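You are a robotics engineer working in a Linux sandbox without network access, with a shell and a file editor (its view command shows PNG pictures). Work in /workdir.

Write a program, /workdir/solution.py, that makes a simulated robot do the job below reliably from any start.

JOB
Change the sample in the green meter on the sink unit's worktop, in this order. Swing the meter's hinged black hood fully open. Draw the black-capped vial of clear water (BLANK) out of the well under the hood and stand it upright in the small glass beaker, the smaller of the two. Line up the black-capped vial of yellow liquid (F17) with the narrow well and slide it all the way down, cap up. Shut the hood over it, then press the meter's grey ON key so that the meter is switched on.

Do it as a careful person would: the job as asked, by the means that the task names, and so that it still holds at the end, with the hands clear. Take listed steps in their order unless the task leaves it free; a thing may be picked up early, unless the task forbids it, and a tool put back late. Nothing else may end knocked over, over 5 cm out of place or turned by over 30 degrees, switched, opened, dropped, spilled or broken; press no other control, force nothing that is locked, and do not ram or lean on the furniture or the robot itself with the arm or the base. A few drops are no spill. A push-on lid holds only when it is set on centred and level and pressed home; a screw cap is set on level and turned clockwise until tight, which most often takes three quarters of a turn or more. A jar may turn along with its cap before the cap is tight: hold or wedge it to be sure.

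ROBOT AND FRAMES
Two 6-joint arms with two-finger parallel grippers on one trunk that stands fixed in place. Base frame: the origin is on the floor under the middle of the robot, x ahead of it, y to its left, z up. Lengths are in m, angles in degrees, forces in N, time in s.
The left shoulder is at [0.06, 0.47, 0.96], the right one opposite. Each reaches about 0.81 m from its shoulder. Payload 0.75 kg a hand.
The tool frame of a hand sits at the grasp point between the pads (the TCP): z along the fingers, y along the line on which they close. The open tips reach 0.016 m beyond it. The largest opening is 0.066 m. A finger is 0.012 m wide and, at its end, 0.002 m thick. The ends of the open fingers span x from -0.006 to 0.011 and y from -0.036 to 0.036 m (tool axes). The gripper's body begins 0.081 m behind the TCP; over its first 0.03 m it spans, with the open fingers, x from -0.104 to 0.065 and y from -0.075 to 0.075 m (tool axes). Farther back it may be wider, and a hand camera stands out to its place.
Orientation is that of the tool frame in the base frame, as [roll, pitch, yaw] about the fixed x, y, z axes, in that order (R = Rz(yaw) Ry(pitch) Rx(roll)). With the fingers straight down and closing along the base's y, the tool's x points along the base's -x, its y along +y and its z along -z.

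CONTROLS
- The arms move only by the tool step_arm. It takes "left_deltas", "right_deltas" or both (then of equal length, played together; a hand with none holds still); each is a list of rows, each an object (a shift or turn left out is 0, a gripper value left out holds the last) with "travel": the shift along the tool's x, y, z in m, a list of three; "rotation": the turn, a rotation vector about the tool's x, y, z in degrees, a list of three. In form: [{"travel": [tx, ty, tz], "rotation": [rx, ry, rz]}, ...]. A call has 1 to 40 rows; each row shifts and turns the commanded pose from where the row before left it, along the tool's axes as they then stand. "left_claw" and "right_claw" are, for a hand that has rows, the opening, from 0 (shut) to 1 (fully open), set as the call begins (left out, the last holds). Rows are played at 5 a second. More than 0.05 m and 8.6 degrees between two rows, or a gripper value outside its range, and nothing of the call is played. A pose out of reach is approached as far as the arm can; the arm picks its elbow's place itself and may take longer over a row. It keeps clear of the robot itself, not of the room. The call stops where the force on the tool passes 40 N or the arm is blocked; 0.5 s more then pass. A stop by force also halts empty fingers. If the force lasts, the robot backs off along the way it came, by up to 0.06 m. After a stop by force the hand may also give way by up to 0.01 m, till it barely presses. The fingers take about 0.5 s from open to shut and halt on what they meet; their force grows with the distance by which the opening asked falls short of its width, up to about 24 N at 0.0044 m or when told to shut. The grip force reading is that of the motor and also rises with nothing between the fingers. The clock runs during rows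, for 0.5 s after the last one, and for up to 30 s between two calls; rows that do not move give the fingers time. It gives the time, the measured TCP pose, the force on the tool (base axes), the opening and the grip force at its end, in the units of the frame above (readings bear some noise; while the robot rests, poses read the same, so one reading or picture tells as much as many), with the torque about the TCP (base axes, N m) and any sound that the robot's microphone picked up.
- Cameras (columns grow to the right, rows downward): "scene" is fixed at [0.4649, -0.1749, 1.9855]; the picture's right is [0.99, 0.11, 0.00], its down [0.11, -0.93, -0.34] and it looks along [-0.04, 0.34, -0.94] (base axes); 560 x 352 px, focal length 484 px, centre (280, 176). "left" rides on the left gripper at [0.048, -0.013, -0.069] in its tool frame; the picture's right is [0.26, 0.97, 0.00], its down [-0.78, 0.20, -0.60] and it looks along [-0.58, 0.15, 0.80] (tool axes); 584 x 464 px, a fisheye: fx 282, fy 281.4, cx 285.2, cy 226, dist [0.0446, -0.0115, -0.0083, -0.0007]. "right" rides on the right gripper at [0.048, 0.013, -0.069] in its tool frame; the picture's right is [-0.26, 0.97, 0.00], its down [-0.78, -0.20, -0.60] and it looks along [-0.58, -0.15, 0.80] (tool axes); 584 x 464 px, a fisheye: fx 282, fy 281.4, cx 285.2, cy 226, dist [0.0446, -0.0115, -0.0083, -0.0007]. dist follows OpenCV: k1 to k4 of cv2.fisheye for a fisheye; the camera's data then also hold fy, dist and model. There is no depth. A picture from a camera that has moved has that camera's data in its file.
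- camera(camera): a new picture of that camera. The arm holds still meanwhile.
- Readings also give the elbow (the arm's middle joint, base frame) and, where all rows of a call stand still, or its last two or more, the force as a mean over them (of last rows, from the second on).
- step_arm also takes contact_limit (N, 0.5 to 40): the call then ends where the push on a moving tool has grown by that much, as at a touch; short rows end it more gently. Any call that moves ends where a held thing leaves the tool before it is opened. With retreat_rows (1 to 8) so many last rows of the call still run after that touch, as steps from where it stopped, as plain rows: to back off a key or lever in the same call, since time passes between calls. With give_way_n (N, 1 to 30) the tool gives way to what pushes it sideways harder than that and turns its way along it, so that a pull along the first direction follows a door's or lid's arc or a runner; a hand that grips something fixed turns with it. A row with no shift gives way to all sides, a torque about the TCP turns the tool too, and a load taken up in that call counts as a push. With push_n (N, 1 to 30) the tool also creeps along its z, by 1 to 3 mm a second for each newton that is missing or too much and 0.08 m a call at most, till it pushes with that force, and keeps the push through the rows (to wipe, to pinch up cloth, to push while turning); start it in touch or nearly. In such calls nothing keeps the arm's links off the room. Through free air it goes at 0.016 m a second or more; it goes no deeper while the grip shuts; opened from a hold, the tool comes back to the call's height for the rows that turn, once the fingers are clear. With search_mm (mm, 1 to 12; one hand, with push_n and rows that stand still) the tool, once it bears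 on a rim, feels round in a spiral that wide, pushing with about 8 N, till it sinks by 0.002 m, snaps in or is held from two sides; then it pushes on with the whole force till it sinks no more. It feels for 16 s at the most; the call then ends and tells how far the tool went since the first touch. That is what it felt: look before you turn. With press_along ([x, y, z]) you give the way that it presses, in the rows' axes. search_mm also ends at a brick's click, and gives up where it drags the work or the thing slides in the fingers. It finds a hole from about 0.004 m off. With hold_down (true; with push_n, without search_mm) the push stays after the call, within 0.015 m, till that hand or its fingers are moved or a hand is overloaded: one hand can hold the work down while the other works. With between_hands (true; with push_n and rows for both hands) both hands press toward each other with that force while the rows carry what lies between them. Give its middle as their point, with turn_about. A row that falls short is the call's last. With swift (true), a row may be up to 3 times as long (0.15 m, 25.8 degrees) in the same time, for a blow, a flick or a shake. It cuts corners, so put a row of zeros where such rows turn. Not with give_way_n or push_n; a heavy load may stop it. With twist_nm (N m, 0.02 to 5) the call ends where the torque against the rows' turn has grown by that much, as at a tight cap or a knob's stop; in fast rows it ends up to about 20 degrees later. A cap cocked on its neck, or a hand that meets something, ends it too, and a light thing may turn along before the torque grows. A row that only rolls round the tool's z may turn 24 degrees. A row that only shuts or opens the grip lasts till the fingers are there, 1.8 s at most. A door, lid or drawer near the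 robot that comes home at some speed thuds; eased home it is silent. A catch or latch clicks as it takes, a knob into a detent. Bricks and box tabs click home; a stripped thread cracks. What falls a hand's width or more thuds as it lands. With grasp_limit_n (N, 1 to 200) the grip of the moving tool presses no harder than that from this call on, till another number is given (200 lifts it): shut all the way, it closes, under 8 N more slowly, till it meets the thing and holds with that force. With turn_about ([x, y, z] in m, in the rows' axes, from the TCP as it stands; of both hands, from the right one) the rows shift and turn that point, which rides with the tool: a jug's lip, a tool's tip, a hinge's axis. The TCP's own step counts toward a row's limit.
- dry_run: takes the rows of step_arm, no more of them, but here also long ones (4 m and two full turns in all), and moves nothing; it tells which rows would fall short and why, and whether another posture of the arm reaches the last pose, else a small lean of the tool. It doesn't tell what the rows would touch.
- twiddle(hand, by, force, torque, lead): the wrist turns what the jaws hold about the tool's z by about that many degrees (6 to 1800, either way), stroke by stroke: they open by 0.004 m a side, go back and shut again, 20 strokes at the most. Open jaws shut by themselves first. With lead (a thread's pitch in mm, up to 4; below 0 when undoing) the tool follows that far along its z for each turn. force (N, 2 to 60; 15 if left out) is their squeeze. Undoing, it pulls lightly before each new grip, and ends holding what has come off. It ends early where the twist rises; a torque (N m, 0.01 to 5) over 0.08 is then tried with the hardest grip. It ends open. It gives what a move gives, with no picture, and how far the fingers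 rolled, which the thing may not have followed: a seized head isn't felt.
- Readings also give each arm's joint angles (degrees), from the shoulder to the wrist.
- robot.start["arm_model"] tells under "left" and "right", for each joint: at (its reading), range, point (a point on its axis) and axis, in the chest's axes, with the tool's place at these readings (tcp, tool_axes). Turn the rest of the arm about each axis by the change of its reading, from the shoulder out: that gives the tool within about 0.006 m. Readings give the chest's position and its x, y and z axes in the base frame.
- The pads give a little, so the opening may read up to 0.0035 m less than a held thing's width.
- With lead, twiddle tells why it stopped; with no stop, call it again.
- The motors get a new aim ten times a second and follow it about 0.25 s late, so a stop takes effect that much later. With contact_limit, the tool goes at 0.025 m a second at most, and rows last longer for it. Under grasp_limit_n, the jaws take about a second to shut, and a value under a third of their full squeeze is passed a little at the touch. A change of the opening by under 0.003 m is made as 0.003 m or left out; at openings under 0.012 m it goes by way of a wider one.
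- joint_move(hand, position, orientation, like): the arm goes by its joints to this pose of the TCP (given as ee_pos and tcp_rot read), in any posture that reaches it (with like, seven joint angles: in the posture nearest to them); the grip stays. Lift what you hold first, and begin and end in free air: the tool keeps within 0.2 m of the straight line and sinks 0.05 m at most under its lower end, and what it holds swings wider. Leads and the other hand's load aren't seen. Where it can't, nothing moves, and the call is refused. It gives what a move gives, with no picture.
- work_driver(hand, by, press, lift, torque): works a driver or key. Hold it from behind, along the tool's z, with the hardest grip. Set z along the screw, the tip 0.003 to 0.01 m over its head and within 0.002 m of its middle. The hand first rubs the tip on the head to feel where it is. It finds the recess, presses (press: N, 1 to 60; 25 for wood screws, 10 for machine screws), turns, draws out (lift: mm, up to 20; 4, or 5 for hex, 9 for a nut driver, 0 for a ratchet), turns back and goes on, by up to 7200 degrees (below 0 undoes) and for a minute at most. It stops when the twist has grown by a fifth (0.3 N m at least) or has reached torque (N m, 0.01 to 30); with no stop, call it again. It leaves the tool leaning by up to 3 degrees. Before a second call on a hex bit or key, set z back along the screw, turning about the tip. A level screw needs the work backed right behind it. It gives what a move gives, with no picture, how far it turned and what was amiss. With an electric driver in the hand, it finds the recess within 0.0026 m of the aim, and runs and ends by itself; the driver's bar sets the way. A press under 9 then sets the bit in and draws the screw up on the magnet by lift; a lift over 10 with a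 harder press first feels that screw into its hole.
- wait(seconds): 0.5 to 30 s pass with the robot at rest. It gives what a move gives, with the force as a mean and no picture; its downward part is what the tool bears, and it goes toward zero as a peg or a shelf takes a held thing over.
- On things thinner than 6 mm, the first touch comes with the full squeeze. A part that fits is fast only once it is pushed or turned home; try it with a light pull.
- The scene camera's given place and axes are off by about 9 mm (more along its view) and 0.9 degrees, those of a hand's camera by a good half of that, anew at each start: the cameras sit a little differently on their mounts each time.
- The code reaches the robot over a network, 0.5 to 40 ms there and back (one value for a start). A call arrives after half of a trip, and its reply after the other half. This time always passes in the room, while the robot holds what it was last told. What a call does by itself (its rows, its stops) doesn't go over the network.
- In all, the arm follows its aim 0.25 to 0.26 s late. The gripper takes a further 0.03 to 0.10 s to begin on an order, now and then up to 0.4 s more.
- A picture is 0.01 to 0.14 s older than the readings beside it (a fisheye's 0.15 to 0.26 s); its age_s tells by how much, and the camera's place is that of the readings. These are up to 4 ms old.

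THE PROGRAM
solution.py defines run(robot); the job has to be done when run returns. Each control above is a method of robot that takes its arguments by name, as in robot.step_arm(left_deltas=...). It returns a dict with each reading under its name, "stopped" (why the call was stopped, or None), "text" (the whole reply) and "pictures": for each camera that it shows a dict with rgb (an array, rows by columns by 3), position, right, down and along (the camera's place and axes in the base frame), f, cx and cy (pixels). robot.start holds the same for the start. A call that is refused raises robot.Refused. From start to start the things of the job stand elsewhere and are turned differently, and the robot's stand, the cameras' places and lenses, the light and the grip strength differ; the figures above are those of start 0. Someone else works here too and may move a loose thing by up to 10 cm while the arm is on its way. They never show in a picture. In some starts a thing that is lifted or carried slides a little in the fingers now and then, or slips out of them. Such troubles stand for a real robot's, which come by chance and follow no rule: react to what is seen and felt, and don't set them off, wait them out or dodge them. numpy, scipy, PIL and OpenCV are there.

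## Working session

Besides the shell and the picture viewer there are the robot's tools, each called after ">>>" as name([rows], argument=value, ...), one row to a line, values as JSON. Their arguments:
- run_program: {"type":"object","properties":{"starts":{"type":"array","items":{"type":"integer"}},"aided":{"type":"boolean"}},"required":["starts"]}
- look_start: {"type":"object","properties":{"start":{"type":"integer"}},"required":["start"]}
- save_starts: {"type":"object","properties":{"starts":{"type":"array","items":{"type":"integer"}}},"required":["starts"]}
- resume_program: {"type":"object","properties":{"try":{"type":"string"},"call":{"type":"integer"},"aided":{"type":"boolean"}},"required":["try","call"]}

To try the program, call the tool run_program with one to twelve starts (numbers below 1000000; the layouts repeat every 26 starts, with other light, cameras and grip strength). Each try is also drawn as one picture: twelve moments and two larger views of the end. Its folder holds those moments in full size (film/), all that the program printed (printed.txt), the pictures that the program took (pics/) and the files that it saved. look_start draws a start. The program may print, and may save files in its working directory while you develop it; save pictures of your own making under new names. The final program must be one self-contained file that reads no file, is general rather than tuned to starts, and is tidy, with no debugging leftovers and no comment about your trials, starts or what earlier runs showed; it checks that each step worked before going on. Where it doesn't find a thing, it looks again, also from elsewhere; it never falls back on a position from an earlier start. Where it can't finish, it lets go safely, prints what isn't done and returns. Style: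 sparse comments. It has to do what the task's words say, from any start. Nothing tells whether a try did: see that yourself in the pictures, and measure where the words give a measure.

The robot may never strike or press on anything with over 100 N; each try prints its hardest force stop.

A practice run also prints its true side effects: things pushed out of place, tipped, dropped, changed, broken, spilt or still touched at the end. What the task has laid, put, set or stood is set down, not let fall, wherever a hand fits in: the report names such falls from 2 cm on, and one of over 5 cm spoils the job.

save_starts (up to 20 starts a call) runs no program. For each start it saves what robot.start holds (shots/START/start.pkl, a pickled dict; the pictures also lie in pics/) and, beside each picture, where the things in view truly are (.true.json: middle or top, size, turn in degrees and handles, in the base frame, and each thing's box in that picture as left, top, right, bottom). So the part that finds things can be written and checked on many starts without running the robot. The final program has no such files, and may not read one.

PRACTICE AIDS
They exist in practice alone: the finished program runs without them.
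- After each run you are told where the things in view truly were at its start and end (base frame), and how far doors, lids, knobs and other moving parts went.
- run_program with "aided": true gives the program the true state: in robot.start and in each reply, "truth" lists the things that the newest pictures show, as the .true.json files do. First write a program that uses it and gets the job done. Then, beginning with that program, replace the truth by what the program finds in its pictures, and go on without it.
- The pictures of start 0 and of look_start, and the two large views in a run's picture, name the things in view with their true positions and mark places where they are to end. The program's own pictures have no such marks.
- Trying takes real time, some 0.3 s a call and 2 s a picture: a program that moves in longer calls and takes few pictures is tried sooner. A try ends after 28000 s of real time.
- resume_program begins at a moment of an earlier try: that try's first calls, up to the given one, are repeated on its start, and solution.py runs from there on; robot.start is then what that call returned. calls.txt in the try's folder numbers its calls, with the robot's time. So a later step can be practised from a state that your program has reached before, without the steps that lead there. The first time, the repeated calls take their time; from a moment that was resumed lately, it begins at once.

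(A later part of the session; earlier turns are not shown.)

View /workdir/v/r0.png

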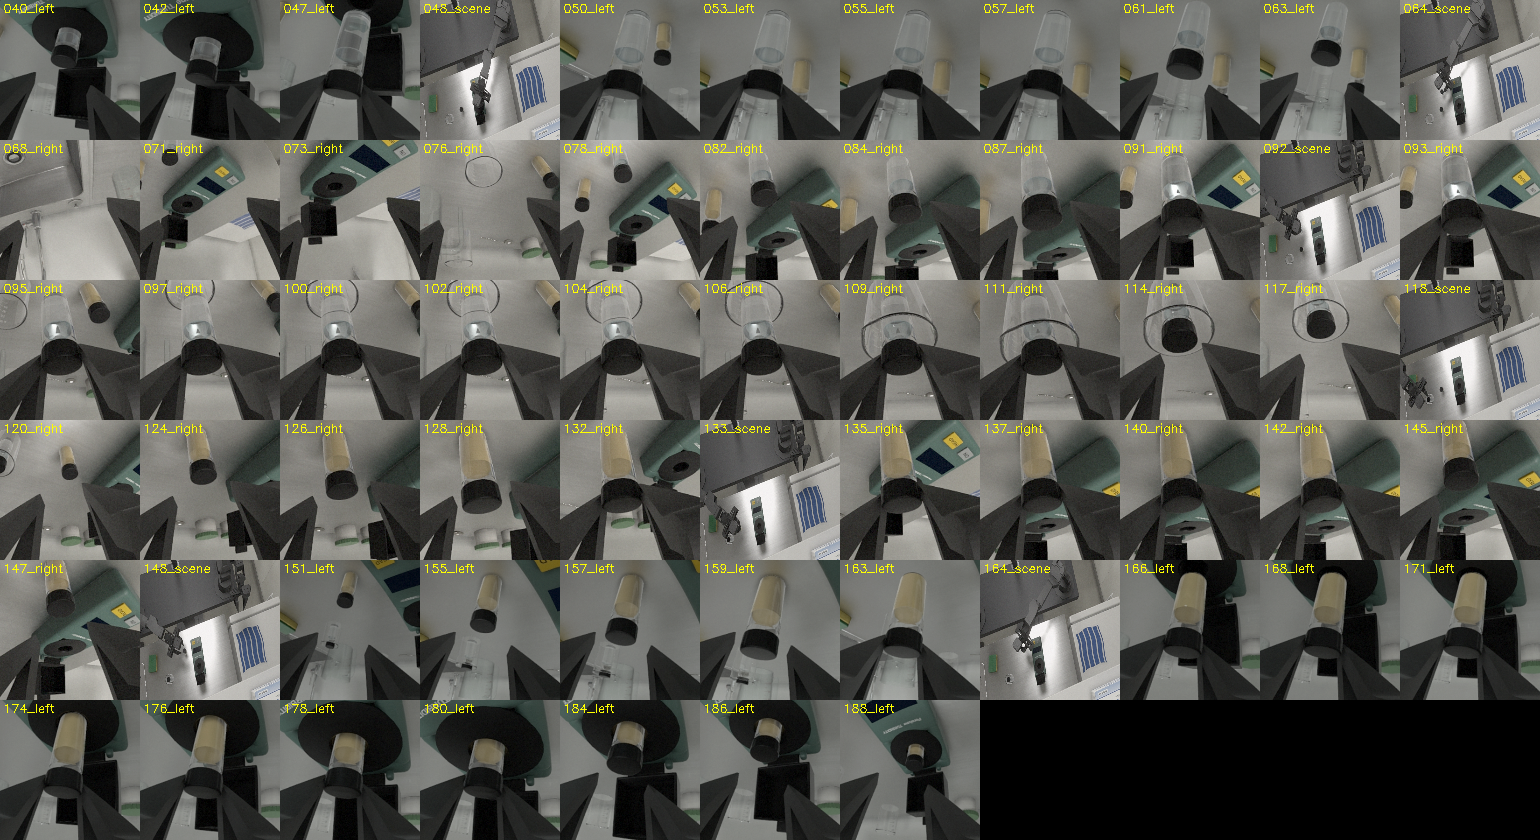

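View /workdir/v/r1.png

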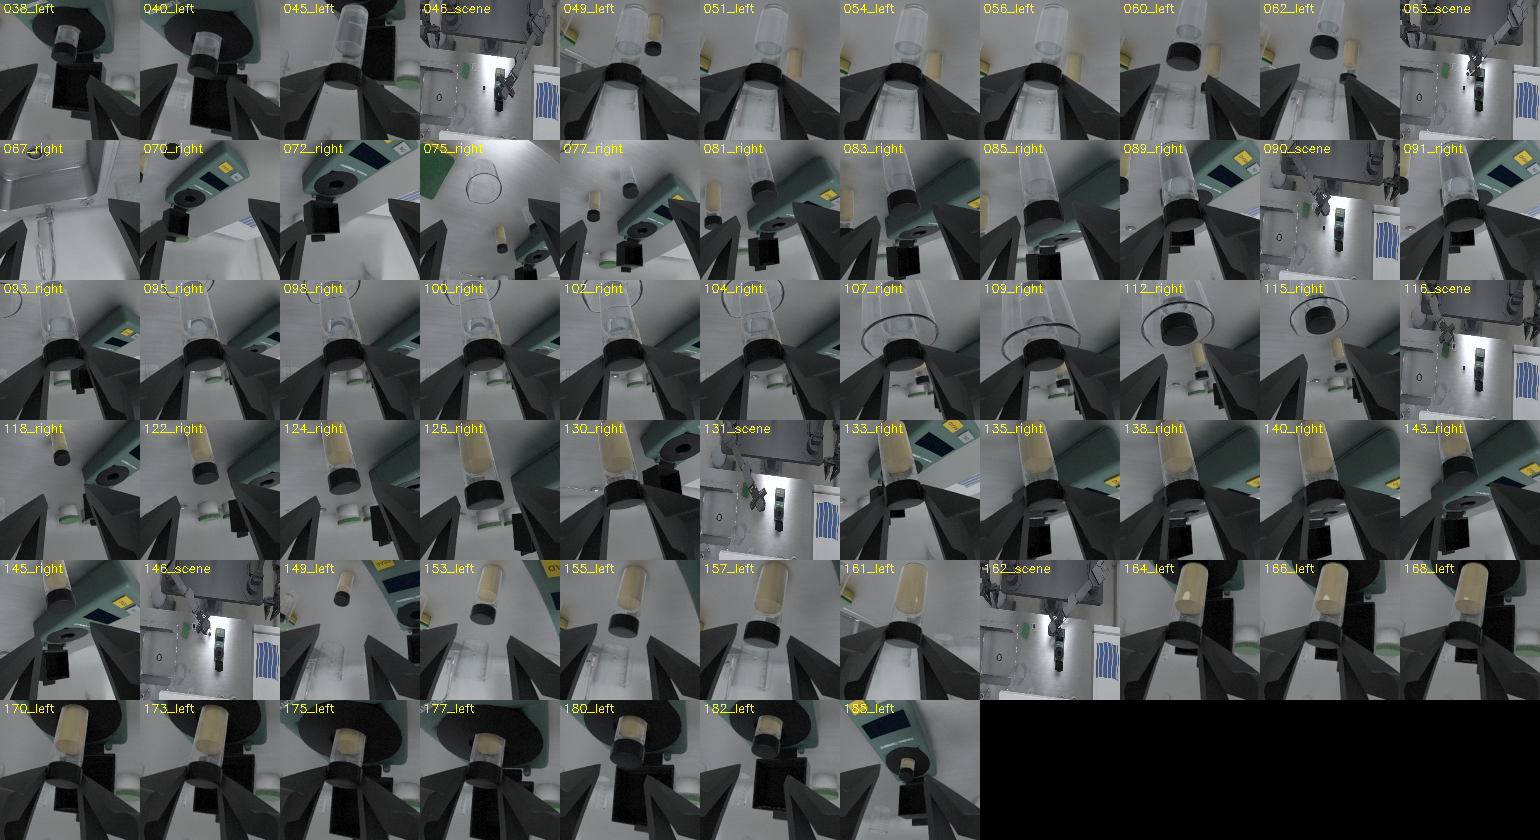

